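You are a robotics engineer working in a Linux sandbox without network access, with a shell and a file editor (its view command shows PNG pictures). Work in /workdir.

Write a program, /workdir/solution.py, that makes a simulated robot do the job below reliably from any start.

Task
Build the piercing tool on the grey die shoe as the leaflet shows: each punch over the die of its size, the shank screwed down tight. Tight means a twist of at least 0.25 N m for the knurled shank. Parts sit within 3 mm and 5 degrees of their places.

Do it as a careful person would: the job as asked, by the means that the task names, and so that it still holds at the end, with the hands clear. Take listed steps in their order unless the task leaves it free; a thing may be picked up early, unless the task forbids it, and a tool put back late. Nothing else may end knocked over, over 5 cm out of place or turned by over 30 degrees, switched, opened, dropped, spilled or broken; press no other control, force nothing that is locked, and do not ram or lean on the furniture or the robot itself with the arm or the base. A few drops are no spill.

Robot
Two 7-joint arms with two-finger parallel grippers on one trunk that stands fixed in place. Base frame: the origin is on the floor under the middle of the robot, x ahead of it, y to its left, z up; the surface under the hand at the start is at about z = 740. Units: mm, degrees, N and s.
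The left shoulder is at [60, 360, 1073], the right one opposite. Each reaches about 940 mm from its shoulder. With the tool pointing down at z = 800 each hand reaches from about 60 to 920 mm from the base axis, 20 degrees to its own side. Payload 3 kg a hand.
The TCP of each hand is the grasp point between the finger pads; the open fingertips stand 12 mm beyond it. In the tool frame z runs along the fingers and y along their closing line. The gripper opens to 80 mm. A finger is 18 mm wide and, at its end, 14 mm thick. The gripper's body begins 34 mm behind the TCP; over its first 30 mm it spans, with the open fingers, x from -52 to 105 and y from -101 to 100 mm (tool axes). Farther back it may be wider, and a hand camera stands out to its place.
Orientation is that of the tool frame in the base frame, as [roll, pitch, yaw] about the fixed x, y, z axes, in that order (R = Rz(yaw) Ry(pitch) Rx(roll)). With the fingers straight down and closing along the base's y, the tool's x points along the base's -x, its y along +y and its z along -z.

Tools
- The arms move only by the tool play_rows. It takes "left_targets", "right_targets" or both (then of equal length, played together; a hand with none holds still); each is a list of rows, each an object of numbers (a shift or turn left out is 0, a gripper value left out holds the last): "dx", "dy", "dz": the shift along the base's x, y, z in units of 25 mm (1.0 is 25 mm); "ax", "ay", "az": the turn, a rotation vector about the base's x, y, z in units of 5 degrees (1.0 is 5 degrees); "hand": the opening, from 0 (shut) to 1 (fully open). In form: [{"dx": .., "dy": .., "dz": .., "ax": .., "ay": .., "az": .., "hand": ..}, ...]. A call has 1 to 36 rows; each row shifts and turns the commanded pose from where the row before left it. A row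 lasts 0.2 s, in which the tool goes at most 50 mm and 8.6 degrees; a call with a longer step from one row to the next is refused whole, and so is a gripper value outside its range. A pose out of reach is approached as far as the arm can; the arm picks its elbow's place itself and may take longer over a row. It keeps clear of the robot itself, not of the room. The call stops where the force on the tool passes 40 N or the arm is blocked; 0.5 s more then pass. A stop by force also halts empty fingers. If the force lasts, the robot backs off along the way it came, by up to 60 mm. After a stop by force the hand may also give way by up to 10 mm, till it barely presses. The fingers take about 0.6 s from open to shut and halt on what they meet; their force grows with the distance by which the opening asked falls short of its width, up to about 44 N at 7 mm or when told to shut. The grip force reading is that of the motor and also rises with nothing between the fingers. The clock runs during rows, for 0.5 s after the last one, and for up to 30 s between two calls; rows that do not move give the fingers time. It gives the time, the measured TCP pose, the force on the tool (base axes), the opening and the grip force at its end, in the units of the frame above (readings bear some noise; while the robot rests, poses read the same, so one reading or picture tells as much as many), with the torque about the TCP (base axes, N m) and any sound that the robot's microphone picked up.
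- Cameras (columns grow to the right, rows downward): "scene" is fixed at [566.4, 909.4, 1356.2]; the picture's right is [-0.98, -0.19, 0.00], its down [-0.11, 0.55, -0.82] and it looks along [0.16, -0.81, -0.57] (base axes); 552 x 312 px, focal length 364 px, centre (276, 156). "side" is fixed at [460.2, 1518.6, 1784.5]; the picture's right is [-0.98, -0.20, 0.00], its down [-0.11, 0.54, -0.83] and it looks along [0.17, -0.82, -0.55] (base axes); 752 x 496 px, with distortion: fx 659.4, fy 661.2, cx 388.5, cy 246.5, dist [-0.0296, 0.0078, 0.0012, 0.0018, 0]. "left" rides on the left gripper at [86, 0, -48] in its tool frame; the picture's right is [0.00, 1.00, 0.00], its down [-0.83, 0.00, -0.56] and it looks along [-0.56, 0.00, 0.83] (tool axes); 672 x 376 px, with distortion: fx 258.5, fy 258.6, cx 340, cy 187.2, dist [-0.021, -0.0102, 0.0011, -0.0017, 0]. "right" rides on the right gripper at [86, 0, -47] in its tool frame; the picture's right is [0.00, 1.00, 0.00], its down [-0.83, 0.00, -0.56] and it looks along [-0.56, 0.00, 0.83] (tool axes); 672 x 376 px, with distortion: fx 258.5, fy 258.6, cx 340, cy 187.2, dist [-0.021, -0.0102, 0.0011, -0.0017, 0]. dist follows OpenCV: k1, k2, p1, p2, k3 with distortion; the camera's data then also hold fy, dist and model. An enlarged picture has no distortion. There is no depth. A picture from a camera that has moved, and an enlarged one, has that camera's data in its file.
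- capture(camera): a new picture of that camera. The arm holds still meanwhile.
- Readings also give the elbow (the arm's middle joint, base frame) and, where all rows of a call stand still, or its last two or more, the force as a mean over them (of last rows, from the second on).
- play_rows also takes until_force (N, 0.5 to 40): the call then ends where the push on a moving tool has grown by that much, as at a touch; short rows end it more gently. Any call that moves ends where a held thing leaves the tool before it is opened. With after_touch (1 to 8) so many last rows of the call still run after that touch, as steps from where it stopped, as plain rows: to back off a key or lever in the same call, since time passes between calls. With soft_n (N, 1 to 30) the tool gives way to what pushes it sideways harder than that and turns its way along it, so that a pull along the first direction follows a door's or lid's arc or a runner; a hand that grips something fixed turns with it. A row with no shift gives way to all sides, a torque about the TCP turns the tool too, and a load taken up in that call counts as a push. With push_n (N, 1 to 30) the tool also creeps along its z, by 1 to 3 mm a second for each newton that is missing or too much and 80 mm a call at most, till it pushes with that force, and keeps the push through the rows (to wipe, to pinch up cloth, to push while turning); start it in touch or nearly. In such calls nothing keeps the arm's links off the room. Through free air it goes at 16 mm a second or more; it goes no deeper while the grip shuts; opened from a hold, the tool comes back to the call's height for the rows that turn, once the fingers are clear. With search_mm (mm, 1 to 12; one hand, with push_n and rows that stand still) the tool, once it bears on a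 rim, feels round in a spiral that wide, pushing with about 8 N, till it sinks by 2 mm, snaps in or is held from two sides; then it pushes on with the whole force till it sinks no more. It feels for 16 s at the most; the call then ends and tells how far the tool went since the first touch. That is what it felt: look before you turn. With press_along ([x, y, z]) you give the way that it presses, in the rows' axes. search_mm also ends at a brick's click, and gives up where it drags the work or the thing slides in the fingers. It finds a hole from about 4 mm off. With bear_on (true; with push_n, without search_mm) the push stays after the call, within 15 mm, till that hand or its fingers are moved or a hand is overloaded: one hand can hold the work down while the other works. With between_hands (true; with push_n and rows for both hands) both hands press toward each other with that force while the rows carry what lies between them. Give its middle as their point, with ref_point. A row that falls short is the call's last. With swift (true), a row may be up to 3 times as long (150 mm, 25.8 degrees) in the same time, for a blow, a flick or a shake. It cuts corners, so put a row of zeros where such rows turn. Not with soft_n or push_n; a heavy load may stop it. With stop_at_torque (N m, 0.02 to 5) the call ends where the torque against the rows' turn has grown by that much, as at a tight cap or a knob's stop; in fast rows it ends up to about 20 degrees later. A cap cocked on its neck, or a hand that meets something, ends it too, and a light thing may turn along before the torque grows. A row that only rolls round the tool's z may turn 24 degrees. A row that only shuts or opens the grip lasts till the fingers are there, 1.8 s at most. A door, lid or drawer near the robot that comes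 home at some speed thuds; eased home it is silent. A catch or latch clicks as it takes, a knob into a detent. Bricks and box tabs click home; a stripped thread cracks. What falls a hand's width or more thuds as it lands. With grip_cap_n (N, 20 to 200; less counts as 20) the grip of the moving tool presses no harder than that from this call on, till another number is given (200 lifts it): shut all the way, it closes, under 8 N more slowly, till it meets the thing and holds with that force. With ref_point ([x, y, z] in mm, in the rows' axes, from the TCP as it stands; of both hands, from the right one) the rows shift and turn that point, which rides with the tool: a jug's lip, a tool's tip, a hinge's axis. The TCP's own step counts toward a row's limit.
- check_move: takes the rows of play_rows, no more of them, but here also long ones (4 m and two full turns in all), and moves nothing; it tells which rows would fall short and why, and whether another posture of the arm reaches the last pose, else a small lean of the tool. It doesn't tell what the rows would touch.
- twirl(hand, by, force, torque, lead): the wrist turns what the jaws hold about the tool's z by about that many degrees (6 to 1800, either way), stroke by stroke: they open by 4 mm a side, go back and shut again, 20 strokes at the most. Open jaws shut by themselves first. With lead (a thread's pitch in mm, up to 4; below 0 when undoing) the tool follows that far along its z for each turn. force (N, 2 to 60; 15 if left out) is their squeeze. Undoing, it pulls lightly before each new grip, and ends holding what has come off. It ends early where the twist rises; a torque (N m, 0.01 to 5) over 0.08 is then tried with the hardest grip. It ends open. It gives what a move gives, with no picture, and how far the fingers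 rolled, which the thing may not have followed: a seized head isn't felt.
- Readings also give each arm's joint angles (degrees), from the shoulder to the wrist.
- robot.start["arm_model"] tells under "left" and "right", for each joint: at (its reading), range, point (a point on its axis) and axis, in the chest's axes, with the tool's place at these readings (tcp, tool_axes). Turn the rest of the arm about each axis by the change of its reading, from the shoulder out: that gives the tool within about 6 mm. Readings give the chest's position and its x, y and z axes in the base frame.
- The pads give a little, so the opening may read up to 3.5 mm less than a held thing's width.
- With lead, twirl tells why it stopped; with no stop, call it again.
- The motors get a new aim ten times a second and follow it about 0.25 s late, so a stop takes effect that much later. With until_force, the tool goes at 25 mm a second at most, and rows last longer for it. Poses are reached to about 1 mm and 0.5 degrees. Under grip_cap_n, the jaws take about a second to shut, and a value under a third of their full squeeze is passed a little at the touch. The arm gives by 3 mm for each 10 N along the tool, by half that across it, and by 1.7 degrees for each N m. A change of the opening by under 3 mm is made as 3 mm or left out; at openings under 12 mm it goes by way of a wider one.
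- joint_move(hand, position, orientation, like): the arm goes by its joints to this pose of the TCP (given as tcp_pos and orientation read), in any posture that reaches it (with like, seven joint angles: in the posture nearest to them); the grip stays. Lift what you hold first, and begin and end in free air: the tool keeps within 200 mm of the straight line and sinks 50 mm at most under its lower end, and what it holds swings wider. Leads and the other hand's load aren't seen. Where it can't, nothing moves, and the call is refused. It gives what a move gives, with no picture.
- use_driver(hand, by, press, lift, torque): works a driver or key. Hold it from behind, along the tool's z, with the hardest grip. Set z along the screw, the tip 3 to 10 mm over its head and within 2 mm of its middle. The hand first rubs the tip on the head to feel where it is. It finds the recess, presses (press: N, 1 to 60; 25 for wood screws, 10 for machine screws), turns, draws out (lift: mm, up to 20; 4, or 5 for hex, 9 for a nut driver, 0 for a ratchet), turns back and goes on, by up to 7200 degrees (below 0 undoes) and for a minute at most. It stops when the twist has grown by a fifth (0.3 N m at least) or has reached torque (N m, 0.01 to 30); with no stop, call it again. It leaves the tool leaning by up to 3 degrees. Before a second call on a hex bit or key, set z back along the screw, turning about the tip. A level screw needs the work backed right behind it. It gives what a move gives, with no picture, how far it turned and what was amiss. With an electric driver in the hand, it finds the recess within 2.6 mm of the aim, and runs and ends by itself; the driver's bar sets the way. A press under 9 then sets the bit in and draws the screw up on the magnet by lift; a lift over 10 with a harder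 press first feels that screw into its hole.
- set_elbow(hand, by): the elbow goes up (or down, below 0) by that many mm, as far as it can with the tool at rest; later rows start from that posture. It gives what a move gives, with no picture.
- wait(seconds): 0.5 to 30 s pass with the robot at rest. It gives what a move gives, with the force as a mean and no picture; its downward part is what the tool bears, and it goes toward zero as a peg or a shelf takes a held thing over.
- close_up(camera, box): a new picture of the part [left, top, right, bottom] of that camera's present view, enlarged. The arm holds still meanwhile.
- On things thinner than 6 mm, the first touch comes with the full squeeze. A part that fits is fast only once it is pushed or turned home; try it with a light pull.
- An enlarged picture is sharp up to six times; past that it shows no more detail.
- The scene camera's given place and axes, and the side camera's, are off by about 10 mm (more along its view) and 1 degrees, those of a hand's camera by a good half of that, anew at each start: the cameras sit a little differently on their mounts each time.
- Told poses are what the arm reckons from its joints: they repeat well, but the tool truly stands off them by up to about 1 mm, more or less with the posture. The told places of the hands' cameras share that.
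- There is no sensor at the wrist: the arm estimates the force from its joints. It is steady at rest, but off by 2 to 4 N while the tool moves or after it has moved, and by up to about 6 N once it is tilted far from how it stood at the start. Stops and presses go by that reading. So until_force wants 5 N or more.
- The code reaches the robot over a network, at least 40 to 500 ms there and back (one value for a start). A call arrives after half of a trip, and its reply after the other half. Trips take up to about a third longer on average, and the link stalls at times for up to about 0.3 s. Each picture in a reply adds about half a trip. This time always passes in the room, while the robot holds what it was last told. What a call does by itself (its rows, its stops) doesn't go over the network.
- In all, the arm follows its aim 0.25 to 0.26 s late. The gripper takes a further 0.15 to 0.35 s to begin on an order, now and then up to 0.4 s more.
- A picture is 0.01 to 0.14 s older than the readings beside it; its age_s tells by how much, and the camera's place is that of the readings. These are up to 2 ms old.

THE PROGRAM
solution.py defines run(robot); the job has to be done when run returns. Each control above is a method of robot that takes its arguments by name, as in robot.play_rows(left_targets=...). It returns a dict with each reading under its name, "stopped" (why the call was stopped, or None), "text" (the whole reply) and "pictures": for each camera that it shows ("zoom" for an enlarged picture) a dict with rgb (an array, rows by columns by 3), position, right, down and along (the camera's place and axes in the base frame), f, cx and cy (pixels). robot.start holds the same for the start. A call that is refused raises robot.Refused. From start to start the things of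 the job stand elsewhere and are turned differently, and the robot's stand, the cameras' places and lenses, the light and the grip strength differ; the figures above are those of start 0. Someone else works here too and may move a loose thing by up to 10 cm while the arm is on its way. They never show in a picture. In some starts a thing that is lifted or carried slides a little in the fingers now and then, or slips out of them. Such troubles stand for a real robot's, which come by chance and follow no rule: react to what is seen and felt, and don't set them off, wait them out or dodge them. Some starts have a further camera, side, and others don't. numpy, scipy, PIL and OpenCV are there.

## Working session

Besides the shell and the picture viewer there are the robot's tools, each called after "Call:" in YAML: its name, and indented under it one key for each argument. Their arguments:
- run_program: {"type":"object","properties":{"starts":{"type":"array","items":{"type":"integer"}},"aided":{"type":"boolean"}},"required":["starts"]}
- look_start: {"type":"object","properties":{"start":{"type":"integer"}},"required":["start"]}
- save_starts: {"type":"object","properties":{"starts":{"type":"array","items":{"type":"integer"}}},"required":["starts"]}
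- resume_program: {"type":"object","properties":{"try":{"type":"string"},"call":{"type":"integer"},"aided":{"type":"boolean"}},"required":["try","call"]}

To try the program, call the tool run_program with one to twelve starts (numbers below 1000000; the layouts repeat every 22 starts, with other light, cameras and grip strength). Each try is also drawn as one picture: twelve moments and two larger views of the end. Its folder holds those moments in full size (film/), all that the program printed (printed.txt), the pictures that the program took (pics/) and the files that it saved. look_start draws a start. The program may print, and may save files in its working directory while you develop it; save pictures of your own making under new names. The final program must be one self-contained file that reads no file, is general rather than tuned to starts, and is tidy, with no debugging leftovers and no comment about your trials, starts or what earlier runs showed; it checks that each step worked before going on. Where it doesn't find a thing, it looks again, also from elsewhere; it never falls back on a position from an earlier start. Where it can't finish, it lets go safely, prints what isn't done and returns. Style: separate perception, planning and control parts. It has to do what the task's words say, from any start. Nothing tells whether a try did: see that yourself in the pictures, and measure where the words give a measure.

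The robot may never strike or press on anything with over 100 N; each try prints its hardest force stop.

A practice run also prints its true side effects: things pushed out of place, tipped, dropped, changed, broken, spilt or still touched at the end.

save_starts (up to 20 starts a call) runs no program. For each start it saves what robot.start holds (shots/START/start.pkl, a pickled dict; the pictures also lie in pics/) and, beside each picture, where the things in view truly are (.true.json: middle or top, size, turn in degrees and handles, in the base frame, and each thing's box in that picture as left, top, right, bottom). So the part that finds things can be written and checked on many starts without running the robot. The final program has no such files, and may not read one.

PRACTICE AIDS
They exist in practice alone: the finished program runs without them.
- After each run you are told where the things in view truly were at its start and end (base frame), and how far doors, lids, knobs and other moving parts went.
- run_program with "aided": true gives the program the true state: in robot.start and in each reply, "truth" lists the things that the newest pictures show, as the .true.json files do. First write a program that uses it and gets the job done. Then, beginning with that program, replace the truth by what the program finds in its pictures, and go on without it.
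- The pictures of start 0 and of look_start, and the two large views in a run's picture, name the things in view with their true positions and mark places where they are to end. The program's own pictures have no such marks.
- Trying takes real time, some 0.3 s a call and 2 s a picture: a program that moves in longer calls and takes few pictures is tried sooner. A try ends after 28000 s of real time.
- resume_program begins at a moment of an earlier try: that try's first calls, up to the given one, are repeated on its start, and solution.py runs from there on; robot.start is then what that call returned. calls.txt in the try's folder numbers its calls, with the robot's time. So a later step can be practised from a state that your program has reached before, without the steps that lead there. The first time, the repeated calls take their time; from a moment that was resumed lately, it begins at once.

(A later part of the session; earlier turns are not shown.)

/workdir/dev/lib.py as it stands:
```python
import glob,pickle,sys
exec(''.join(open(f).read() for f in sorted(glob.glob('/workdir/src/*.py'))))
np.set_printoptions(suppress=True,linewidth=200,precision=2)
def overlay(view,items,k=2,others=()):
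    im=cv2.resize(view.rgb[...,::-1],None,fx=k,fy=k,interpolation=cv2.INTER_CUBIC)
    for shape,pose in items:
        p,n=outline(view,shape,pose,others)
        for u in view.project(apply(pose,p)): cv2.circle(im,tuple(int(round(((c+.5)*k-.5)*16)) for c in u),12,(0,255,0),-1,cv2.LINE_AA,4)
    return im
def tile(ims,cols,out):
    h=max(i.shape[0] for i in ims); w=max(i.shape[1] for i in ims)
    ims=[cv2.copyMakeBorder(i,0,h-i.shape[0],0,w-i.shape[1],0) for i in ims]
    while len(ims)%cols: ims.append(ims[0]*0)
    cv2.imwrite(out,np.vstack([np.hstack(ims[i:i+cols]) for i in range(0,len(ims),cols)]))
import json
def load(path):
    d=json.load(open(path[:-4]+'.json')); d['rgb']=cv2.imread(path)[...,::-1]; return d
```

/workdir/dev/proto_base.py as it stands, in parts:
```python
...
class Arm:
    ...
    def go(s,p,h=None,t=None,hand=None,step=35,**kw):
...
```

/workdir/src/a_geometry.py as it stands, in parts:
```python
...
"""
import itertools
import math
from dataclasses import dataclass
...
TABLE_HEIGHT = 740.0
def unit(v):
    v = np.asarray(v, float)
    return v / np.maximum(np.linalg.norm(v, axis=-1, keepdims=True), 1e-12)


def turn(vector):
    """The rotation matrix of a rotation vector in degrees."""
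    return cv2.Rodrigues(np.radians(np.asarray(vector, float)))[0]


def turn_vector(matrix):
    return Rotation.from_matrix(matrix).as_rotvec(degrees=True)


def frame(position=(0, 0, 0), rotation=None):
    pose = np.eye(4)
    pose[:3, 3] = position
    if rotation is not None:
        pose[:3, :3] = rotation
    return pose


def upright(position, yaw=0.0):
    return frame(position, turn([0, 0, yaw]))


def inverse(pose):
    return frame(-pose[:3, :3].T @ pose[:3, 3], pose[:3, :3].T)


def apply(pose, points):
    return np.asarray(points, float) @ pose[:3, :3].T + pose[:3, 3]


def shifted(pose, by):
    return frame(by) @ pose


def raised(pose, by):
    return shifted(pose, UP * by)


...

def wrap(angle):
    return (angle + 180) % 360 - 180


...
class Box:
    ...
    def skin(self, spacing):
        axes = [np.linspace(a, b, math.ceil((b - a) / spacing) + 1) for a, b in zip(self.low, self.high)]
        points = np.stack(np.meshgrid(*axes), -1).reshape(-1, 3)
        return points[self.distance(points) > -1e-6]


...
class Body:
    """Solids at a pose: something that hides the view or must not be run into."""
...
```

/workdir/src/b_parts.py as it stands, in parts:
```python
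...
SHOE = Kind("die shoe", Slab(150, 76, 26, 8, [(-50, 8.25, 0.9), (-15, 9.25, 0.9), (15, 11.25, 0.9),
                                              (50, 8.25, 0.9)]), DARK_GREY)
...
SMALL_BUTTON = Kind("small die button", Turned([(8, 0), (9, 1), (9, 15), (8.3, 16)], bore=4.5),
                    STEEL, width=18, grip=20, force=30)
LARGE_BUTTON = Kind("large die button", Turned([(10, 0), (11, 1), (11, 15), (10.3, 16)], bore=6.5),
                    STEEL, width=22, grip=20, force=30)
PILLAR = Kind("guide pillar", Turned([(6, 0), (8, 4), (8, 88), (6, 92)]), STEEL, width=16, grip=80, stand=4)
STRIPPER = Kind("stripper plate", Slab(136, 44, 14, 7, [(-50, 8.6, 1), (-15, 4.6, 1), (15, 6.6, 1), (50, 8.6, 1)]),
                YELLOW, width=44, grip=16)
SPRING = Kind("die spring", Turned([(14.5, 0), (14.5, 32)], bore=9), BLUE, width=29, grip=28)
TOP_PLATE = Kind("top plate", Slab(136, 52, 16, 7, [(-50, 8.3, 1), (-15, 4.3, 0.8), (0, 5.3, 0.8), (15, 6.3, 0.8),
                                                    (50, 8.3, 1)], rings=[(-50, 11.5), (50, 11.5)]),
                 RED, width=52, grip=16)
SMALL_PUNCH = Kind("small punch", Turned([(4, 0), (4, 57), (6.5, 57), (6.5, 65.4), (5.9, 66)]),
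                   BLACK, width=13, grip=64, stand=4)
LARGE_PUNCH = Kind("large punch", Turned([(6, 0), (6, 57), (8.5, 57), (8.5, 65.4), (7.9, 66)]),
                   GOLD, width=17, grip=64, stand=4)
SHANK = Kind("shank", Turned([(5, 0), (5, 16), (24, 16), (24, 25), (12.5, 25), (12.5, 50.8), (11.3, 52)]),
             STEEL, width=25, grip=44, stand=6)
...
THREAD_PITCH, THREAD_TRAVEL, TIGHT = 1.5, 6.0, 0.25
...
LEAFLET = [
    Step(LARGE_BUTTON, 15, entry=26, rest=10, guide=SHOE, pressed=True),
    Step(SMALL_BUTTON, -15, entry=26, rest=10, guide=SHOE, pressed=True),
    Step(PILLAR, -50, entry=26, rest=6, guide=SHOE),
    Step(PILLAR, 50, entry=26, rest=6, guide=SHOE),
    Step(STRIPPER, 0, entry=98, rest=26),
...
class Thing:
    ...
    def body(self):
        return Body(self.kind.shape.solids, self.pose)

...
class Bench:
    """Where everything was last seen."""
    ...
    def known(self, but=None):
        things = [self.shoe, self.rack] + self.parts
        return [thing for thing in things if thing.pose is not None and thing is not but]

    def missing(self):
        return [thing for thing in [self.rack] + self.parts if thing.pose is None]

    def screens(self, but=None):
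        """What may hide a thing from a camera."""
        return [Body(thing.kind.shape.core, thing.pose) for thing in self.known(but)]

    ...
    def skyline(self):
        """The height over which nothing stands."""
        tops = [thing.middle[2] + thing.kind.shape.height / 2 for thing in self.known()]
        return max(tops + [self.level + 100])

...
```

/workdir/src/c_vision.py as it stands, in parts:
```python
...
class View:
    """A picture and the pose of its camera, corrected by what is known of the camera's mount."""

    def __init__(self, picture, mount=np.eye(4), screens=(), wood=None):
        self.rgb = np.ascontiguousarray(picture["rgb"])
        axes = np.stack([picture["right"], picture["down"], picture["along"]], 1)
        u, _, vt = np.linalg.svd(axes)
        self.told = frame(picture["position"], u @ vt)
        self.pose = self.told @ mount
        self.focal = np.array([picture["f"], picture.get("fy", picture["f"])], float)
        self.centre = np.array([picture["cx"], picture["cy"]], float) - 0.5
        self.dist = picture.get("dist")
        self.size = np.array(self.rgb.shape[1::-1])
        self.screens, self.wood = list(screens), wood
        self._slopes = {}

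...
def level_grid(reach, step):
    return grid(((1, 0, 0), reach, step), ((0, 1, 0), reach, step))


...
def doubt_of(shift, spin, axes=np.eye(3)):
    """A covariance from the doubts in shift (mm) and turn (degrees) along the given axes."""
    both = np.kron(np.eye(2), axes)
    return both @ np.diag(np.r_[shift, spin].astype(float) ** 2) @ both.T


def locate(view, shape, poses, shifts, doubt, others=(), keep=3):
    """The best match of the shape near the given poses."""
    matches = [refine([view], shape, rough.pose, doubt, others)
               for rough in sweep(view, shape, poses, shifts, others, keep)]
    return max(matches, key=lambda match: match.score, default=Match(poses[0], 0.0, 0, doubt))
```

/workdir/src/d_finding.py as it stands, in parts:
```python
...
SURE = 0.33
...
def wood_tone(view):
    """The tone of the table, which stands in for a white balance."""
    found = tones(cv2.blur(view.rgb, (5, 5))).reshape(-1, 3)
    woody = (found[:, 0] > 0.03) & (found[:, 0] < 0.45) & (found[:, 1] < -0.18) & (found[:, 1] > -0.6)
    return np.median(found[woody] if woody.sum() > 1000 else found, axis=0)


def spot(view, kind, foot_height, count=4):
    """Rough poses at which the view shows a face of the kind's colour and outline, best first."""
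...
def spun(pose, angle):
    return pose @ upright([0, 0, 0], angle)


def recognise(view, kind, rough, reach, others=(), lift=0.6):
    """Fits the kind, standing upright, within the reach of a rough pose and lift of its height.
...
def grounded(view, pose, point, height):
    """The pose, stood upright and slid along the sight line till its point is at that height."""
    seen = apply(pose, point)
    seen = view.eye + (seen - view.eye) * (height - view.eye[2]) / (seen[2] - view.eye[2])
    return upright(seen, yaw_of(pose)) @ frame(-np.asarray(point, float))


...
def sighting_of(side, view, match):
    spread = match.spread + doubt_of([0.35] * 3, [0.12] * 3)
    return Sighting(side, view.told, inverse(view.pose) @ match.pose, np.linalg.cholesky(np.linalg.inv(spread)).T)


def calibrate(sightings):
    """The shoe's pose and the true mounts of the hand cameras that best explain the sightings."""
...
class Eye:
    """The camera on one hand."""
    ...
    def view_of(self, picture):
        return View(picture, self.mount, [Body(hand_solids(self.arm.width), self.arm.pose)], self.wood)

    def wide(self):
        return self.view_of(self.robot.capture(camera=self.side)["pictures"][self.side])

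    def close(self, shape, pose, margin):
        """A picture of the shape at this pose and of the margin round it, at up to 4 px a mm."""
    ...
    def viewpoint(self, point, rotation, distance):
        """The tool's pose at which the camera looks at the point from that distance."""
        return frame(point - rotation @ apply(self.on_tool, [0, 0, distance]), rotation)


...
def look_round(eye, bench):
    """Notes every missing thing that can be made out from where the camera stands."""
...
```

```bash
cd /workdir && cat > src/e_planning.py <<'E'
# ----------------------------------------------------------------------------------------------
# Planning: what an arm reaches, and how a hand takes and places a part
# ----------------------------------------------------------------------------------------------

FINGERS_DOWN = np.diag([-1.0, 1.0, -1.0])
FINGERTIP, FINGER_HALF_WIDTH = 12.0, 9.0
PALM = [Box((-22, -101, -100), (22, 101, -34)), Box((-52, -17, -80), (-22, 17, -37)),
        Box((22, -8, -90), (50, 8, -60)), Box((50, -8, -75), (70, 8, -48)), Box((70, -24, -72), (105, 24, -34))]
TWISTS = np.arange(-190, 91, 10)
TILTS = (0, 8, 16, 22, 28, 33, 38, 43, 48)


class Trouble(Exception):
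    """A step did not go as it should."""


def finger_solids(opening):
    half = opening / 2
    sizes = [(9, half, half + 14.5, -8, 12), (10, half + 3, half + 20, -16, -8), (11, half + 5, half + 28, -34, -16)]
    return [Box((-x, min(side * inner, side * outer), back), (x, max(side * inner, side * outer), front))
            for side in (-1, 1) for x, inner, outer, back, front in sizes]


@functools.cache
def hand_skin(opening):
    return np.vstack([box.skin(4.5) for box in finger_solids(opening)] + [box.skin(8) for box in PALM])


def attitude(heading, tilt):
    """The tool's rotation: a heading of 0 has the camera at the robot's side, a tilt raises it."""
    return turn([0, 0, heading]) @ turn([0, tilt, 0]) @ FINGERS_DOWN


def heading_of(tool):
    return math.degrees(math.atan2(-tool[0, 1], tool[1, 1]))


def lowest_edge(tool):
    """The middle of the shut fingertips' lowest edge or face, in the tool's frame."""
    return np.array([-FINGER_HALF_WIDTH * np.clip(tool[2, 0] / 0.08, -1, 1), 0, FINGERTIP])


def finger_drop(tool):
    """How far the fingertips reach below the TCP."""
    return FINGERTIP * abs(tool[2, 2]) + FINGER_HALF_WIDTH * abs(tool[2, 0])


class Reach:
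    """Where one arm can put its tool."""

    STRETCH, WRIST_OFFSET, HAND_LENGTH = 719.3, 88.0, 207.0

    def __init__(self, start, side):
        self.sign = 1 if side == "left" else -1
        self.shoulder = np.add(start["chest position"], start["arm_model"][side]["point"][0])

    def azimuth(self, position):
        return math.degrees(math.atan2(position[1] - self.shoulder[1], position[0] - self.shoulder[0]))

    def twist(self, tool):
        """About the angle of the arm's last joint."""
        return wrap(self.sign * (heading_of(tool) - self.azimuth(tool[:3, 3])) + 45) - 45

    def stance(self, position, twist, tilt):
        return frame(position, attitude(self.azimuth(position) + self.sign * twist, tilt))

    def spare(self, tool):
        """By how much the arm could stretch farther."""
        axis = tool[:3, 2]
        way = self.shoulder - (tool[:3, 3] - self.HAND_LENGTH * axis)
        along = way @ axis
        return self.STRETCH - math.hypot(along, np.linalg.norm(way - along * axis) - self.WRIST_OFFSET)

    def strain(self, tool, rise=0.0):
        """The cost of working at this pose and up to that far over it; infinite if out of reach."""
        spare = min(self.spare(tool), self.spare(raised(tool, rise)))
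        twist = self.twist(tool)
        if spare < 3 or not TWISTS[0] - 3 < twist < TWISTS[-1] + 5:
            return math.inf
        return 1.5 * max(0, 16 - spare) + 0.2 * max(0, abs(twist + 50) - 120) + 0.01 * abs(twist)

    def path(self, start, end, pace):
        """The poses of the rows from start to end, drawn in where they would be out of reach."""
        headings = [self.azimuth(pose[:3, 3]) + self.sign * self.twist(pose) for pose in (start, end)]
        leans = [turn([0, 0, -heading]) @ pose[:3, :3] for heading, pose in zip(headings, (start, end))]
        lean = turn_vector(leans[1] @ leans[0].T)
        spare = min(10, self.spare(start) - 0.5, self.spare(end) - 0.5)
        count = math.ceil(max(np.linalg.norm(end[:3, 3] - start[:3, 3]) / pace, 1,
                              (abs(headings[1] - headings[0]) + np.linalg.norm(lean) / 2) / 8))
        while True:
            poses = [start]
            for part in np.arange(1, count + 1) / count:
                rotation = turn([0, 0, np.interp(part, [0, 1], headings)]) @ turn(part * lean) @ leans[0]
                pose = frame(start[:3, 3] + part * (end[:3, 3] - start[:3, 3]), rotation)
                while self.spare(pose) < spare:
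                    pose[:2, 3] += 0.5 * unit(self.shoulder[:2] - pose[:2, 3])
                poses.append(pose)
            if all(shift <= pace + 1 and spin < 8.3 for shift, spin in map(gap_between, poses, poses[1:])):
                return poses[1:]
            count += 1


def crowding(tool, opening, bench, obstacles):
    """The cost of having the hand here among the obstacles; infinite if it would touch one."""
    points = apply(tool, hand_skin(opening))
    far_side = max(body.pose[0, 3] for body in obstacles) + 30
    beyond = (points[:, 0] - far_side - (points[:, 2] - bench.level)).max()
    points = points[points[:, 2] < bench.skyline() + 10]
    if not len(points):
        return 0.0
    near = [body for body in obstacles if np.linalg.norm(body.pose[:2, 3] - tool[:2, 3]) < 230]
    gap = min([body.distance(points).min() for body in near] + [points[:, 2].min() - bench.level + 3])
    return math.inf if gap < 0.5 else 30 / gap + 0.4 * max(0, beyond)


def lowest_hold(step, tool, held, bench):
    """The tool's pose over the seat at which the part is in as far as the fingers can take it."""
    if not step.pressed:
        return tool
    return raised(tool, max(0, bench.level + step.entry + finger_drop(tool) - tool[2, 3]))


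def plan_placing(reach, step, held, bench, obstacles):
    """The cost and pose of the best way to hold the part at its seat."""
    seat, best = bench.seat(step), (math.inf, None)
    for spin in range(0, 360, 10) if step.kind.shape.round else [0]:
        tool = spun(seat, spin) @ inverse(held)
        cost = reach.strain(tool, step.entry - step.rest + 20)
        if cost < best[0]:
            lowest = raised(lowest_hold(step, tool, held, bench), 5 * step.pressed)
            cost += crowding(lowest, step.kind.width + RELEASE, bench, obstacles)
            best = min(best, (cost, tool), key=lambda option: option[0])
    return best


@dataclass
class Grasp:
    cost: float
    arm: object = None
    thing: Thing = None
    tool: np.ndarray = None
    opening: float = None


def holds_of(reach, thing):
    """Ways to hold an upright part: (cost, tool poses that hold it alike)."""
    kind = thing.kind
    if kind.shape.round:
        point = apply(thing.pose, [0, 0, kind.grip])
        return [(0.6 * tilt, [reach.stance(point, twist, tilt) for twist in TWISTS]) for tilt in TILTS]
    return [(0.8 * abs(tilt) + 0.3 * abs(along), [thing.pose @ frame([along, 0, kind.grip], attitude(heading, tilt))])
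            for heading in (0, 180) for tilt in (0, -6, 6, -12, 12) for along in (0, -14, 14, -7, 7)]


def plan_grasp(arms, things, step, bench):
    """The best arm, part and grasp for this step."""
    best = Grasp(math.inf)
    for arm, thing in itertools.product(arms, things):
        obstacles = bench.obstacles(but=thing)
        for cost, tools in sorted(holds_of(arm.reach, thing), key=lambda hold: hold[0]):
            tools = [(arm.reach.strain(tool, 60), tool) for tool in tools]
            if cost + min(strain for strain, _ in tools) >= best.cost:
                continue
            cost += plan_placing(arm.reach, step, inverse(tools[0][1]) @ thing.pose, bench, obstacles)[0]
            for (strain, tool), (play, risk) in itertools.product(tools, ((14, 0), (10, 3), (6, 8))):
                if cost + strain + risk < best.cost:
                    opening = thing.kind.width + play
                    total = cost + strain + risk + crowding(tool, opening, bench, obstacles)
                    best = min(best, Grasp(total, arm, thing, tool, opening), key=lambda grasp: grasp.cost)
    if best.arm is None:
        raise Trouble(f"no hand can take the {step.kind.name} to its place")
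    return best


E
cat > src/f_control.py <<'E'
# ----------------------------------------------------------------------------------------------
# Control: moving an arm and its jaws
# ----------------------------------------------------------------------------------------------

STILL = {"dx": 0.0}
MOST_ROWS, FULL_OPENING = 36, 80.0


class Link:
    """Passes orders to the robot and keeps its newest readings."""

    def __init__(self, robot):
        self.robot, self.readings = robot, robot.start

    def order(self, control, **arguments):
        try:
            self.readings = getattr(self.robot, control)(**arguments)
        except self.robot.Refused as refusal:
            raise Trouble(f"the robot refused an order: {refusal}") from refusal
        return self.readings


def row_between(start, end):
    shift = (end[:3, 3] - start[:3, 3]) / 25
    spin = turn_vector(end[:3, :3] @ start[:3, :3].T) / 5
    return dict(zip(("dx", "dy", "dz", "ax", "ay", "az"), map(float, (*shift, *spin))))


class Arm:
    def __init__(self, link, side):
        self.link, self.side = link, side
        self.reach = Reach(link.readings, side)

    def reading(self, name):
        return np.array(self.link.readings[f"{self.side}_{name}"], float)

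    @property
    def pose(self):
        rotation = Rotation.from_euler("xyz", self.reading("orientation"), degrees=True)
        return frame(self.reading("tcp_pos"), rotation.as_matrix())

    @property
    def height(self):
        return self.reading("tcp_pos")[2]

    @property
    def width(self):
        return float(self.reading("grip_width"))

    def play(self, rows, **options):
        return self.link.order("play_rows", **{f"{self.side}_targets": rows}, **options)

    def move(self, *targets, pace=35, opening=None, **options):
        """Goes straight from target to target; it is trouble if the arm is stopped or falls short."""
        poses = [self.pose]
        for target in targets:
            if max(gap_between(poses[-1], target)) > 0.05:
                poses += self.reach.path(poses[-1], target, pace) + [target]
        rows = list(map(row_between, poses, poses[1:])) or [dict(STILL)]
        if opening is not None:
            rows[0]["hand"] = opening / FULL_OPENING
        for first in range(0, len(rows), MOST_ROWS):
            reply = self.play(rows[first:first + MOST_ROWS], **options)
            if reply["stopped"]:
                raise Trouble(f"the {self.side} arm was stopped: {reply['stopped']}")
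        shift, spin = gap_between(self.pose, targets[-1])
        if shift > 6 or spin > 4:
            raise Trouble(f"the {self.side} arm fell short by {shift:.0f} mm and {spin:.0f} degrees")

    def travel(self, target, ceiling, opening=None):
        """Goes up, across at no less than that height of the TCP, and down to the target."""
        up, over = (raised(pose, max(0, ceiling - pose[2, 3])) for pose in (self.pose, target))
        self.move(up, over, target, opening=opening)

    def settle(self, target, within=0.35):
        for _ in range(4):
            shift, spin = gap_between(self.pose, target)
            if shift < 2 * within and spin < within and np.linalg.norm((self.pose - target)[:2, 3]) < within:
                break
            self.move(target, pace=10)

    def set_jaws(self, opening):
        self.play([{"hand": opening / FULL_OPENING}, STILL, STILL])

    def push(self, force, distance=0.0):
        """Creeps down by about that distance, giving way sideways, till it bears with that force."""
        rows = [STILL] * int(min(MOST_ROWS, 7 + distance / 2.2))
        self.play(rows, push_n=float(np.clip(force, 1, 30)), press_along=[0, 0, -1], soft_n=2)

    def feel_for_hole(self, force, within):
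        self.play([STILL] * 4, push_n=float(np.clip(force, 1, 30)), press_along=[0, 0, -1], search_mm=within)

    def twirl(self, angle, torque):
        """Screws in what stands between the jaws; tells whether the twist rose to that torque."""
        reply = self.link.order("twirl", hand=self.side, by=angle, force=20, torque=torque, lead=THREAD_PITCH)
        return reply["fingers rolled"], "torque asked for" in (reply["stopped"] or "")


E
cat > src/g_task.py <<'E'
# ----------------------------------------------------------------------------------------------
# The job
# ----------------------------------------------------------------------------------------------

ATTEMPTS = 5
LOOKOUTS = {"left": [(640, 280, 1020), (700, 100, 1000), (660, 470, 1000)],
            "right": [(640, -150, 1020), (660, -330, 1000)]}
PARKING = (680, 520, 1000)
FAR_VIEWS = [(40, 0, 210), (-60, 0, 210), (-170, 0, 210), (0, 0, 330), (-150, 25, 230), (-185, 40, 220)]
NEAR_VIEWS = [(-180, 35, 130), (-150, 42, 130), (-180, 0, 110), (0, 0, 110)]


class Job:
    def __init__(self, robot):
        link = Link(robot)
        self.arms = [Arm(link, side) for side in ("left", "right")]
        self.eyes = {arm: Eye(robot, arm) for arm in self.arms}
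        self.bench = Bench()
        self.sightings = []
        self.to_do = [f"fit the {step.kind.name}" for step in LEAFLET] + ["tighten the shank"]

    def build(self):
        self.survey()
        for step in LEAFLET:
            self.persist(self.fit, step)
        self.persist(self.tighten)

    def persist(self, action, *arguments):
        for attempt in range(1, ATTEMPTS + 1):
            try:
                action(*arguments)
                self.to_do.pop(0)
                return
            except Trouble as trouble:
                if attempt == ATTEMPTS:
                    raise
                print(f"Trying again to {self.to_do[0]}: {trouble}")

    # Getting about

    def ceiling(self, below_tcp=15):
        return self.bench.skyline() + 20 + below_tcp

    def park(self, arm):
        spot_ = np.multiply(PARKING, [1, arm.reach.sign, 1])
        if np.linalg.norm(arm.pose[:3, 3] - spot_) > 20:
            arm.travel(arm.reach.stance(spot_, 0, 0), self.ceiling() + 40)

    def make_room_for(self, arm):
        for other in self.arms:
            if other is not arm:
                self.park(other)

    def look_out(self, arm, position):
        self.make_room_for(arm)
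        arm.travel(frame(position, attitude(0, 0)), self.ceiling() + 40, opening=FULL_OPENING)

    # Surveying

    def survey(self):
        self.find_shoe()
        for arm in self.arms[::-1]:
            self.sight_shoe(arm, FAR_VIEWS)
            self.look_out(arm, LOOKOUTS[arm.side][0])
            self.eyes[arm].wood = wood_tone(self.eyes[arm].wide())
            look_round(self.eyes[arm], self.bench)
        self.search()
        for arm in self.arms[::-1]:
            self.sight_shoe(arm, NEAR_VIEWS)

    def find_shoe(self):
        for arm in self.arms:
            eye = self.eyes[arm]
            for position in LOOKOUTS[arm.side]:
                self.look_out(arm, position)
                view = eye.wide()
                view.wood = eye.wood = wood_tone(view)
                if any(self.note_shoe(eye, rough) for rough in spot(view, SHOE, TABLE_HEIGHT)):
                    return
        raise Trouble("the die shoe is nowhere to be seen")

    def note_shoe(self, eye, rough):
        """Takes a picture of the shoe and lets it improve the shoe's pose and the cameras' mounts."""
        first = all(sighting.side != eye.side for sighting in self.sightings)
        view = eye.close(SHOE.shape, rough, 30 if first else 14)
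        match = recognise(view, SHOE, rough, 24 if first else 10, self.bench.screens(but=self.bench.shoe), lift=6)
        if match.score < SURE:
            return False
        self.sightings.append(sighting_of(eye.side, view, match))
        self.bench.shoe.pose, mounts = calibrate(self.sightings)
        for each in self.eyes.values():
            each.mount = mounts[each.side]
        return True

    def sight_shoe(self, arm, views):
        self.make_room_for(arm)
        eye, shoe = self.eyes[arm], self.bench.shoe
        for twist, tilt, distance in views:
            top = apply(shoe.pose, [0, 0, SHOE.shape.height])
            tool = eye.viewpoint(top, arm.reach.stance(top, twist, tilt)[:3, :3], distance)
            if arm.reach.strain(tool) + crowding(tool, FULL_OPENING, self.bench, self.bench.obstacles()) < 15:
                arm.travel(tool, self.ceiling(), opening=FULL_OPENING)
                self.note_shoe(eye, shoe.pose)

    def search(self):
        """Looks from one place after another till nothing is missing."""
        for arm in self.arms:
            for position in LOOKOUTS[arm.side]:
                if self.bench.missing():
                    self.look_out(arm, position)
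                    look_round(self.eyes[arm], self.bench)

    # Fitting a part

    def fit(self, step):
        if any(thing.kind is step.kind for thing in self.bench.missing()):
            self.search()
        things = [thing for thing in self.bench.known() if thing.kind is step.kind and not thing.fitted]
        if not things:
            raise Trouble(f"the {step.kind.name} is nowhere to be seen")
        grasp = plan_grasp(self.arms, things, step, self.bench)
        arm, thing = grasp.arm, grasp.thing
        self.make_room_for(arm)
        held = self.take(grasp)
        held = self.bring(arm, step, held)
        self.insert(arm, step, held)
        if step.pressed:
            self.press(arm, step)
        self.confirm(arm, step, thing)

    def take(self, grasp):
        """Picks the part up; gives its pose in the tool's frame."""
        arm, thing, kind = grasp.arm, grasp.thing, grasp.thing.kind
        eye, top = self.eyes[arm], [0, 0, kind.shape.height]
        above = kind.shape.height - kind.grip + finger_drop(grasp.tool) + 10
        arm.travel(raised(grasp.tool, above), self.ceiling(), opening=grasp.opening)
        view = eye.close(kind.shape, thing.pose, 12)
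        match = recognise(view, kind, thing.pose, 5, self.bench.screens(but=thing))
        pose = grounded(view, match.pose, top, apply(thing.pose, top)[2])
        if kind.shape.round:
            pose = frame(pose[:3, 3], thing.pose[:3, :3])
        if match.score < SURE or gap_between(pose, thing.pose)[1] > 6:
            self.lose(arm, thing)
            raise Trouble(f"the {kind.name} is not where it was")
        tool = pose @ inverse(thing.pose) @ grasp.tool
        thing.pose = pose
        arm.settle(raised(tool, above), within=0.6)
        arm.move(tool, pace=5, until_force=14)
        arm.settle(tool, within=0.5)
        arm.set_jaws(0)
        arm.play([STILL] * 3)
        if abs(arm.width - kind.width + 0.6) > 2.5:
            arm.set_jaws(grasp.opening)
            self.lose(arm, thing)
            raise Trouble(f"the jaws did not close on the {kind.name}")
        view = eye.close(kind.shape, pose, 8)
        match = recognise(view, kind, pose, 2, self.bench.screens(but=thing))
        if match.score > SURE:
            pose = grounded(view, match.pose, top, apply(pose, top)[2])
        held = inverse(view.tool) @ pose
        thing.pose = None
        arm.move(raised(arm.pose, 26), pace=7)
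        return held

    def lose(self, arm, thing):
        """Backs off and looks for a part that is not where it was thought to be."""
        thing.pose = None
        arm.move(raised(arm.pose, max(0, self.bench.level + 220 - arm.height)), opening=FULL_OPENING)
        look_round(self.eyes[arm], self.bench)

    def bring(self, arm, step, held):
        """Carries the part to just over its seat."""
        kind, eye = step.kind, self.eyes[arm]
        _, tool = plan_placing(arm.reach, step, held, self.bench, self.bench.obstacles())
        if tool is None:
            raise Trouble(f"the {kind.name} cannot be brought to its place as it is held")
        to_entry = step.entry - step.rest
        arm.travel(raised(tool, to_entry + 9), self.ceiling(max(15, kind.grip)))
        if arm.width < kind.width - 4:
            raise Trouble(f"the {kind.name} slipped out of the fingers")
        seat = self.bench.seat(step)
        if step.guide is not None:
            guide = next(thing for thing in self.bench.known() if thing.kind is step.guide)
            view = eye.close(guide.kind.shape, guide.pose, 6)
            others = self.bench.screens(but=guide) + [Body(kind.shape.solids, view.tool @ held)]
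            match = locate(view, guide.kind.shape, [guide.pose], level_grid(2, 0.5),
                           doubt_of([2, 2, 1.5], [0.3, 0.3, 0.6]), others)
            hole = [step.along, 0, guide.kind.shape.height]
            if match.score > SURE:
                mouth = apply(grounded(view, match.pose, hole, self.bench.level + step.entry), hole)
                tool = shifted(tool, (mouth - seat[:3, 3]) * [1, 1, 0])
        eye.close(kind.shape, arm.pose @ held, 12)
        arm.settle(raised(tool, to_entry + 2.5))
        return held

    def insert(self, arm, step, held):
        """Pushes the part in as far as the fingers can, and lets go."""
        kind = step.kind

        def foot():
            return (arm.pose @ held)[2, 3] - self.bench.level

        seated = arm.pose @ frame() if False else raised(arm.pose, step.rest - foot())
        lowest = step.rest + lowest_hold(step, seated, held, self.bench)[2, 3] - seated[2, 3]
        light = max(6.0, arm.reading("ft_force")[2] + 5)
        arm.push(light, 4)
        if foot() > step.entry - min(1.2, (step.entry - step.rest) / 2):
            arm.feel_for_hole(light + 2, 3)
        if foot() > step.entry - min(1.2, (step.entry - step.rest) / 2):
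            raise Trouble(f"the {kind.name} does not find its way in")
        force = light
        while foot() > lowest + 1.2 and force < kind.force + light:
            before = foot()
            arm.push(force, foot() - lowest)
            force += 6 * (before - foot() < 3)
        arm.push(1)
        arm.set_jaws(kind.width + RELEASE)

    def press(self, arm, step):
        """Presses the part home with the shut fingertips."""
        top = apply(self.bench.seat(step), [0, 0, step.kind.shape.height])
        arm.move(raised(arm.pose, 20), pace=10)
        tool = frame(top, arm.pose[:3, :3]) @ frame(-lowest_edge(arm.pose))
        arm.move(raised(tool, 16), opening=0)
        arm.settle(raised(tool, 12), within=0.6)
        for force in (10, 20, 30):
            arm.push(min(force, step.kind.force), arm.height - tool[2, 3])
            if arm.height < tool[2, 3] + 0.6:
                break
        proud = arm.height - tool[2, 3]
        arm.push(1)
        if proud > 1.5:
            raise Trouble(f"the {step.kind.name} stands {proud:.1f} mm too high")

    def confirm(self, arm, step, thing):
        """Rises and checks that the part sits at its place."""
        kind, seat = step.kind, self.bench.seat(step)
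        top = apply(seat, [0, 0, kind.shape.height])
        arm.move(raised(arm.pose, max(top[2] + 50, self.bench.level + step.entry + 30) - arm.height), pace=15)
        view = self.eyes[arm].close(kind.shape, seat, 10)
        match = recognise(view, kind, seat, 3, self.bench.screens())
        shift, spin = gap_between(match.pose, seat)
        if match.score < SURE or shift > 3 or (spin > 4 and not kind.shape.round):
            raise Trouble(f"the {kind.name} is not seen at its place")
        thing.pose, thing.fitted = seat, True

    # Tightening the shank

    def tighten(self):
        shank = next(thing for thing in self.bench.parts if thing.kind is SHANK)
        point = apply(shank.pose, [0, 0, SHANK.grip])
        arm = max(self.arms, key=lambda arm: arm.reach.spare(arm.reach.stance(point, 0, 0)))
        self.make_room_for(arm)
        tool = arm.reach.stance(point, -45, 0)
        arm.travel(raised(tool, 30), self.ceiling(), opening=SHANK.width + 14)
        view = self.eyes[arm].close(SHANK.shape, shank.pose, 10)
        match = recognise(view, SHANK, shank.pose, 3, self.bench.screens(but=shank))
        arm.settle(raised(tool, 30))
        arm.move(tool, pace=5, until_force=14)
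        arm.settle(tool)
        for _ in range(4):
            rolled, tight = arm.twirl(1080, 0.45)
            if tight:
                break
        else:
            raise Trouble("the shank does not come tight")
        arm.move(raised(arm.pose, 40), pace=15)

    def clear(self):
        for arm in self.arms:
            self.park(arm)


def run(robot):
    job = Job(robot)
    try:
        job.build()
    except Trouble as trouble:
        print(f"Stopped: {trouble}. Not done: {', '.join(job.to_do)}.")
    else:
        print("The piercing tool is built and its shank is tight.")
    job.clear()
E
python3 - <<'E'
import re
p='/workdir/src/'
s=open(p+'a_geometry.py').read()
s=s.replace("import itertools\n","import functools\nimport itertools\n")
s=s.replace('''def wrap(angle):''','''def gap_between(a, b):
    """The shift and the turn from one pose to another."""
    cosine = (np.trace(a[:3, :3].T @ b[:3, :3]) - 1) / 2
    return float(np.linalg.norm(a[:3, 3] - b[:3, 3])), math.degrees(math.acos(np.clip(cosine, -1, 1)))


def wrap(angle):''')
open(p+'a_geometry.py','w').write(s)
s=open(p+'d_finding.py').read()
s=s.replace('''        return View(picture, self.mount, [Body(hand_solids(self.arm.width), self.arm.pose)], self.wood)
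''','''        view = View(picture, self.mount, self.wood)
        view.tool = view.told @ inverse(self.on_tool)
        view.screens = [Body(finger_solids(self.arm.width, padding=1.5), view.tool)]
        return view
''')
open(p+'d_finding.py','w').write(s)
s=open(p+'c_vision.py').read()
s=s.replace("mount=np.eye(4), screens=(), wood=None):","mount=np.eye(4), wood=None):").replace("self.screens, self.wood = list(screens), wood","self.wood, self.tool, self.screens = wood, None, []")
open(p+'c_vision.py','w').write(s)
s=open(p+'e_planning.py').read()
s=s.replace('''def finger_solids(opening):
    half = opening / 2
    sizes = [(9, half, half + 14.5, -8, 12), (10, half + 3, half + 20, -16, -8), (11, half + 5, half + 28, -34, -16)]
    return [Box((-x, min(side * inner, side * outer), back), (x, max(side * inner, side * outer), front))
            for side in (-1, 1) for x, inner, outer, back, front in sizes]
''','''def finger_solids(opening, padding=0.0):
    boxes = []
    for half_width, inner, outer, back, front in FINGER:
        for side in (-1, 1):
            ys = sorted(side * (opening / 2 + y) for y in (inner - padding / 3, outer + padding))
            boxes.append(Box((-half_width - padding, ys[0], back - padding), (half_width + padding, ys[1], front)))
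    return boxes
''')
s=s.replace("FINGERTIP, FINGER_HALF_WIDTH = 12.0, 9.0\n","FINGERTIP, FINGER_HALF_WIDTH = 12.0, 9.0\nFINGER = [(9, 0, 14.5, -8, 12), (10, 3, 20, -16, -8), (11, 5, 28, -34, -16)]\n")
s=s.replace("TWISTS = ","RELEASE = 8\nTWISTS = ")
open(p+'e_planning.py','w').write(s)
s=open(p+'g_task.py').read()
s=s.replace("arm.pose @ frame() if False else ","")
open(p+'g_task.py','w').write(s)
s=open(p+'b_parts.py').read()
s=s.replace("YELLOW, width=44, grip=16","YELLOW, width=44, grip=17")
open(p+'b_parts.py','w').write(s)
E
cat > dev/t7.py <<'E'
exec(open('/workdir/dev/lib.py').read())
import time,types
K={'stripper plate':STRIPPER,'top plate':TOP_PLATE,'small die button':SMALL_BUTTON,'large die button':LARGE_BUTTON,'blue die spring':SPRING,'knurled shank':SHANK,'guide pillar':PILLAR,'small punch':SMALL_PUNCH,'large punch':LARGE_PUNCH}
def bench_of(n):
    T={}
    for f in glob.glob(f'shots/{n}/pics/*.true.json'):
        for t in json.load(open(f))['things']: T[(t['name'],tuple(t['centre']))]=t
    b=Bench(); dy=-100*(n==12); b.shoe.pose=upright([790,130+dy,740],-90); b.rack.pose=upright([820,-135+dy,740],-90); b.holder=upright([700,-180+dy,746])
    for t in T.values():
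        if t['name'] in K: next(p for p in b.missing() if p.kind is K[t['name']]).pose=upright([*t['centre'][:2],t['foot_top_z'][0]],t['yaw'])
    return b
if __name__=='__main__':
  for n in map(int,sys.argv[1:]):
    s=pickle.load(open(f'shots/{n}/start.pkl','rb')); b=bench_of(n); arms=[types.SimpleNamespace(side=k,reach=Reach(s,k)) for k in('left','right')]
    out=[]; t0=time.time()
    for step in LEAFLET:
        try:
            g=plan_grasp(arms,[t for t in b.known() if t.kind is step.kind and not t.fitted],step,b)
            c,T=plan_placing(g.arm.reach,step,inverse(g.tool)@g.thing.pose,b,b.obstacles(but=g.thing)); R=g.arm.reach
            out.append(f"{g.arm.side[0]}{g.cost:.0f} t{math.degrees(math.asin(g.tool[2,0])):.0f} {R.twist(g.tool):.0f}>{R.twist(T):.0f} o{g.opening-step.kind.width:.0f}"+('' if step.kind.shape.round else f" a{(inverse(g.thing.pose)@g.tool)[0,3]:.0f}"))
            th=g.thing
        except Trouble as e: out.append('FAIL '+step.kind.name); th=next(t for t in b.parts if t.kind is step.kind and not t.fitted)
        th.pose=b.seat(step); th.fitted=True
    print(n,' | '.join(out),f'{time.time()-t0:.1f}s')
E
python3 dev/t7.py $(seq 0 19)
```

```text
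0 l9 t0 0>2 o14 | l9 t0 0>3 o14 | l23 t28 -170>-75 o14 | r18 t22 -110>-167 o14 | l16 t0 -76>-74 o14 a-14 | l10 t0 40>4 o14 | l22 t0 0>-0 o14 | l7 t0 -81>-73 o14 a0 | r30 t28 -120>-178 o14 | r37 t38 -120>-180 o14 | l17 t16 -170>67 o14 1.3s
1 l9 t0 0>-2 o14 | l9 t0 0>-0 o14 | l23 t28 -170>-75 o14 | r18 t22 -110>-167 o14 | l20 t0 -85>-74 o14 a-14 | l13 t0 -30>1 o14 | l26 t8 -130>-11 o14 | l7 t0 -85>-73 o14 a0 | r30 t28 -120>-178 o14 | r37 t38 -120>-180 o14 | l16 t16 -170>67 o14 1.3s
2 l9 t0 0>-0 o14 | l9 t0 0>-5 o14 | l23 t28 -170>-75 o14 | r18 t22 -110>-167 o14 | l16 t0 -73>-74 o14 a-14 | l12 t0 -40>2 o14 | l24 t8 -140>-10 o14 | l7 t0 -95>-73 o14 a0 | r30 t28 -120>-178 o14 | r37 t38 -120>-180 o14 | l16 t16 -170>67 o14 1.4s
3 l9 t0 0>-2 o14 | l9 t0 10>-4 o14 | l23 t28 -170>-75 o14 | r18 t22 -110>-167 o14 | l16 t0 -68>-74 o14 a-14 | l9 t0 0>1 o14 | l29 t22 -170>67 o14 | l7 t0 -110>-73 o14 a0 | r30 t28 -120>-178 o14 | r37 t38 -120>-180 o14 | l16 t16 -170>67 o14 1.4s
4 l9 t0 20>-3 o14 | l9 t0 0>0 o14 | l23 t28 -170>-75 o14 | r18 t22 -110>-167 o14 | l17 t0 -117>-74 o14 a-14 | l17 t8 -110>-85 o14 | l26 t8 -140>-9 o14 | l7 t0 -86>-73 o14 a0 | r30 t28 -120>-178 o14 | r37 t38 -120>-180 o14 | l16 t16 -170>67 o14 1.2s
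5 l9 t0 0>2 o14 | l9 t0 0>4 o14 | l23 t28 -170>-75 o14 | r18 t22 -110>-167 o14 | l16 t0 -86>-74 o14 a-14 | l9 t0 0>-0 o14 | l9 t0 0>-4 o14 | l6 t0 -47>-73 o14 a0 | r29 t28 -120>-178 o14 | r37 t38 -120>-180 o14 | l16 t16 -170>67 o14 1.1s
6 r43 t43 -170>-162 o14 | l9 t0 0>4 o14 | l23 t28 -170>-75 o14 | r18 t22 -110>-167 o14 | l16 t0 -75>-74 o14 a-14 | l11 t0 0>-0 o14 | l18 t0 10>1 o14 | l7 t0 -86>-73 o14 a0 | r30 t28 -120>-178 o14 | r37 t38 -120>-180 o14 | l17 t16 -170>67 o14 2.0s
7 l9 t0 0>-4 o14 | l16 t8 -140>39 o14 | l23 t28 -170>-75 o14 | r18 t22 -110>-167 o14 | l16 t0 -82>-74 o14 a-14 | l10 t0 30>5 o14 | l27 t8 -140>-11 o14 | l7 t0 -114>-73 o14 a0 | r30 t28 -120>-178 o14 | r37 t38 -120>-180 o14 | l17 t16 -170>67 o14 1.1s
8 l9 t0 0>-1 o14 | l9 t0 0>-4 o14 | l23 t28 -170>-75 o14 | r18 t22 -110>-167 o14 | l16 t0 -81>-74 o14 a-14 | l9 t0 0>0 o14 | l30 t22 -170>-68 o14 | l7 t0 -110>-73 o14 a0 | r30 t28 -120>-178 o14 | r37 t38 -120>-180 o14 | l16 t16 -170>67 o14 1.3s
9 l9 t0 0>-1 o14 | l9 t0 0>4 o14 | l23 t28 -170>-75 o14 | r18 t22 -110>-167 o14 | l16 t0 -89>-74 o14 a-14 | l9 t0 0>0 o14 | l25 t22 -170>66 o14 | l7 t0 -116>-73 o14 a0 | r29 t28 -120>-178 o14 | r37 t38 -120>-180 o14 | l16 t16 -170>67 o14 1.5s
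10 l9 t0 0>-1 o14 | l16 t8 -130>-39 o14 | l23 t28 -170>-75 o14 | r18 t22 -110>-167 o14 | l16 t0 -90>-74 o14 a-14 | l9 t0 0>5 o14 | l9 t0 0>-2 o14 | l7 t0 -92>-73 o14 a0 | r30 t28 -120>-178 o14 | r37 t38 -120>-180 o14 | l16 t16 -170>67 o14 1.2s
11 l9 t0 0>-1 o14 | l9 t0 0>1 o14 | l23 t28 -170>-75 o14 | r18 t22 -110>-167 o14 | l16 t0 -92>-74 o14 a-14 | l17 t8 -120>-83 o14 | l27 t8 -140>15 o14 | l7 t0 -111>-73 o14 a0 | r30 t28 -120>-178 o14 | r37 t38 -120>-180 o14 | l16 t16 -170>67 o14 1.1s
12 l15 t8 0>-160 o14 | l15 t8 0>-116 o14 | r18 t22 -100>-164 o14 | r8 t8 -60>-126 o14 | l30 t0 -72>-67 o14 a-14 | l24 t16 -120>-141 o14 | l59 t38 -170>-98 o14 | l14 t-6 -65>-66 o14 a-7 | r23 t16 70>-187 o14 | r33 t28 -90>-188 o14 | r13 t16 0>-139 o14 1.0s
13 l9 t0 50>4 o14 | l9 t0 0>3 o14 | l23 t28 -170>-75 o14 | r18 t22 -110>-167 o14 | l16 t0 -105>-74 o14 a-14 | l17 t8 -160>-86 o14 | l26 t16 -170>-53 o14 | l7 t0 -96>-73 o14 a0 | r30 t28 -120>-178 o14 | r37 t38 -120>-180 o14 | l17 t16 -170>67 o14 1.2s
14 l16 t8 -130>65 o14 | l9 t0 0>5 o14 | l23 t28 -170>-75 o14 | r18 t22 -110>-167 o14 | l16 t0 -54>-74 o14 a-14 | l9 t0 0>2 o14 | l25 t8 -140>-17 o14 | l7 t0 -96>-73 o14 a0 | r30 t28 -120>-178 o14 | r37 t38 -120>-180 o14 | l16 t16 -170>67 o14 1.6s
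15 l9 t0 0>3 o14 | l9 t0 0>-2 o14 | l23 t28 -170>-75 o14 | r18 t22 -110>-167 o14 | l17 t0 -119>-74 o14 a-14 | l10 t0 -60>3 o14 | l27 t8 -140>-12 o14 | l7 t0 -69>-73 o14 a0 | r30 t28 -120>-178 o14 | r37 t38 -120>-180 o14 | l16 t16 -170>67 o14 1.1s
16 l9 t0 0>-1 o14 | l38 t16 -140>69 o14 | l23 t28 -170>-75 o14 | r18 t22 -110>-167 o14 | l16 t0 -62>-74 o14 a-14 | l9 t0 0>-4 o14 | l9 t0 20>2 o14 | l7 t0 -106>-73 o14 a0 | r30 t28 -120>-178 o14 | r37 t38 -120>-180 o14 | l16 t16 -170>67 o14 1.4s
17 l12 t0 -80>-1 o14 | l9 t0 0>2 o14 | l23 t28 -170>-75 o14 | r18 t22 -110>-167 o14 | l16 t0 -80>-74 o14 a-14 | l9 t0 0>-1 o14 | l9 t0 0>-2 o14 | l7 t0 -85>-73 o14 a0 | r30 t28 -120>-178 o14 | r37 t38 -120>-180 o14 | l17 t16 -170>67 o14 1.2s
18 l9 t0 0>-5 o14 | l9 t0 0>-2 o14 | l23 t28 -170>-75 o14 | r18 t22 -110>-167 o14 | l16 t0 -72>-74 o14 a-14 | l9 t0 20>0 o14 | l29 t8 -150>-12 o14 | l6 t0 -53>-73 o14 a0 | r30 t28 -120>-178 o14 | r37 t38 -120>-180 o14 | l16 t16 -170>67 o14 1.0s
19 l9 t0 0>-5 o14 | l9 t0 0>0 o14 | l23 t28 -170>-75 o14 | r18 t22 -110>-167 o14 | l16 t0 -84>-74 o14 a-14 | l9 t0 -30>3 o14 | l23 t0 40>1 o14 | l7 t0 -84>-73 o14 a0 | r30 t28 -120>-178 o14 | r37 t38 -120>-180 o14 | l17 t16 -170>67 o14 1.8s
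```

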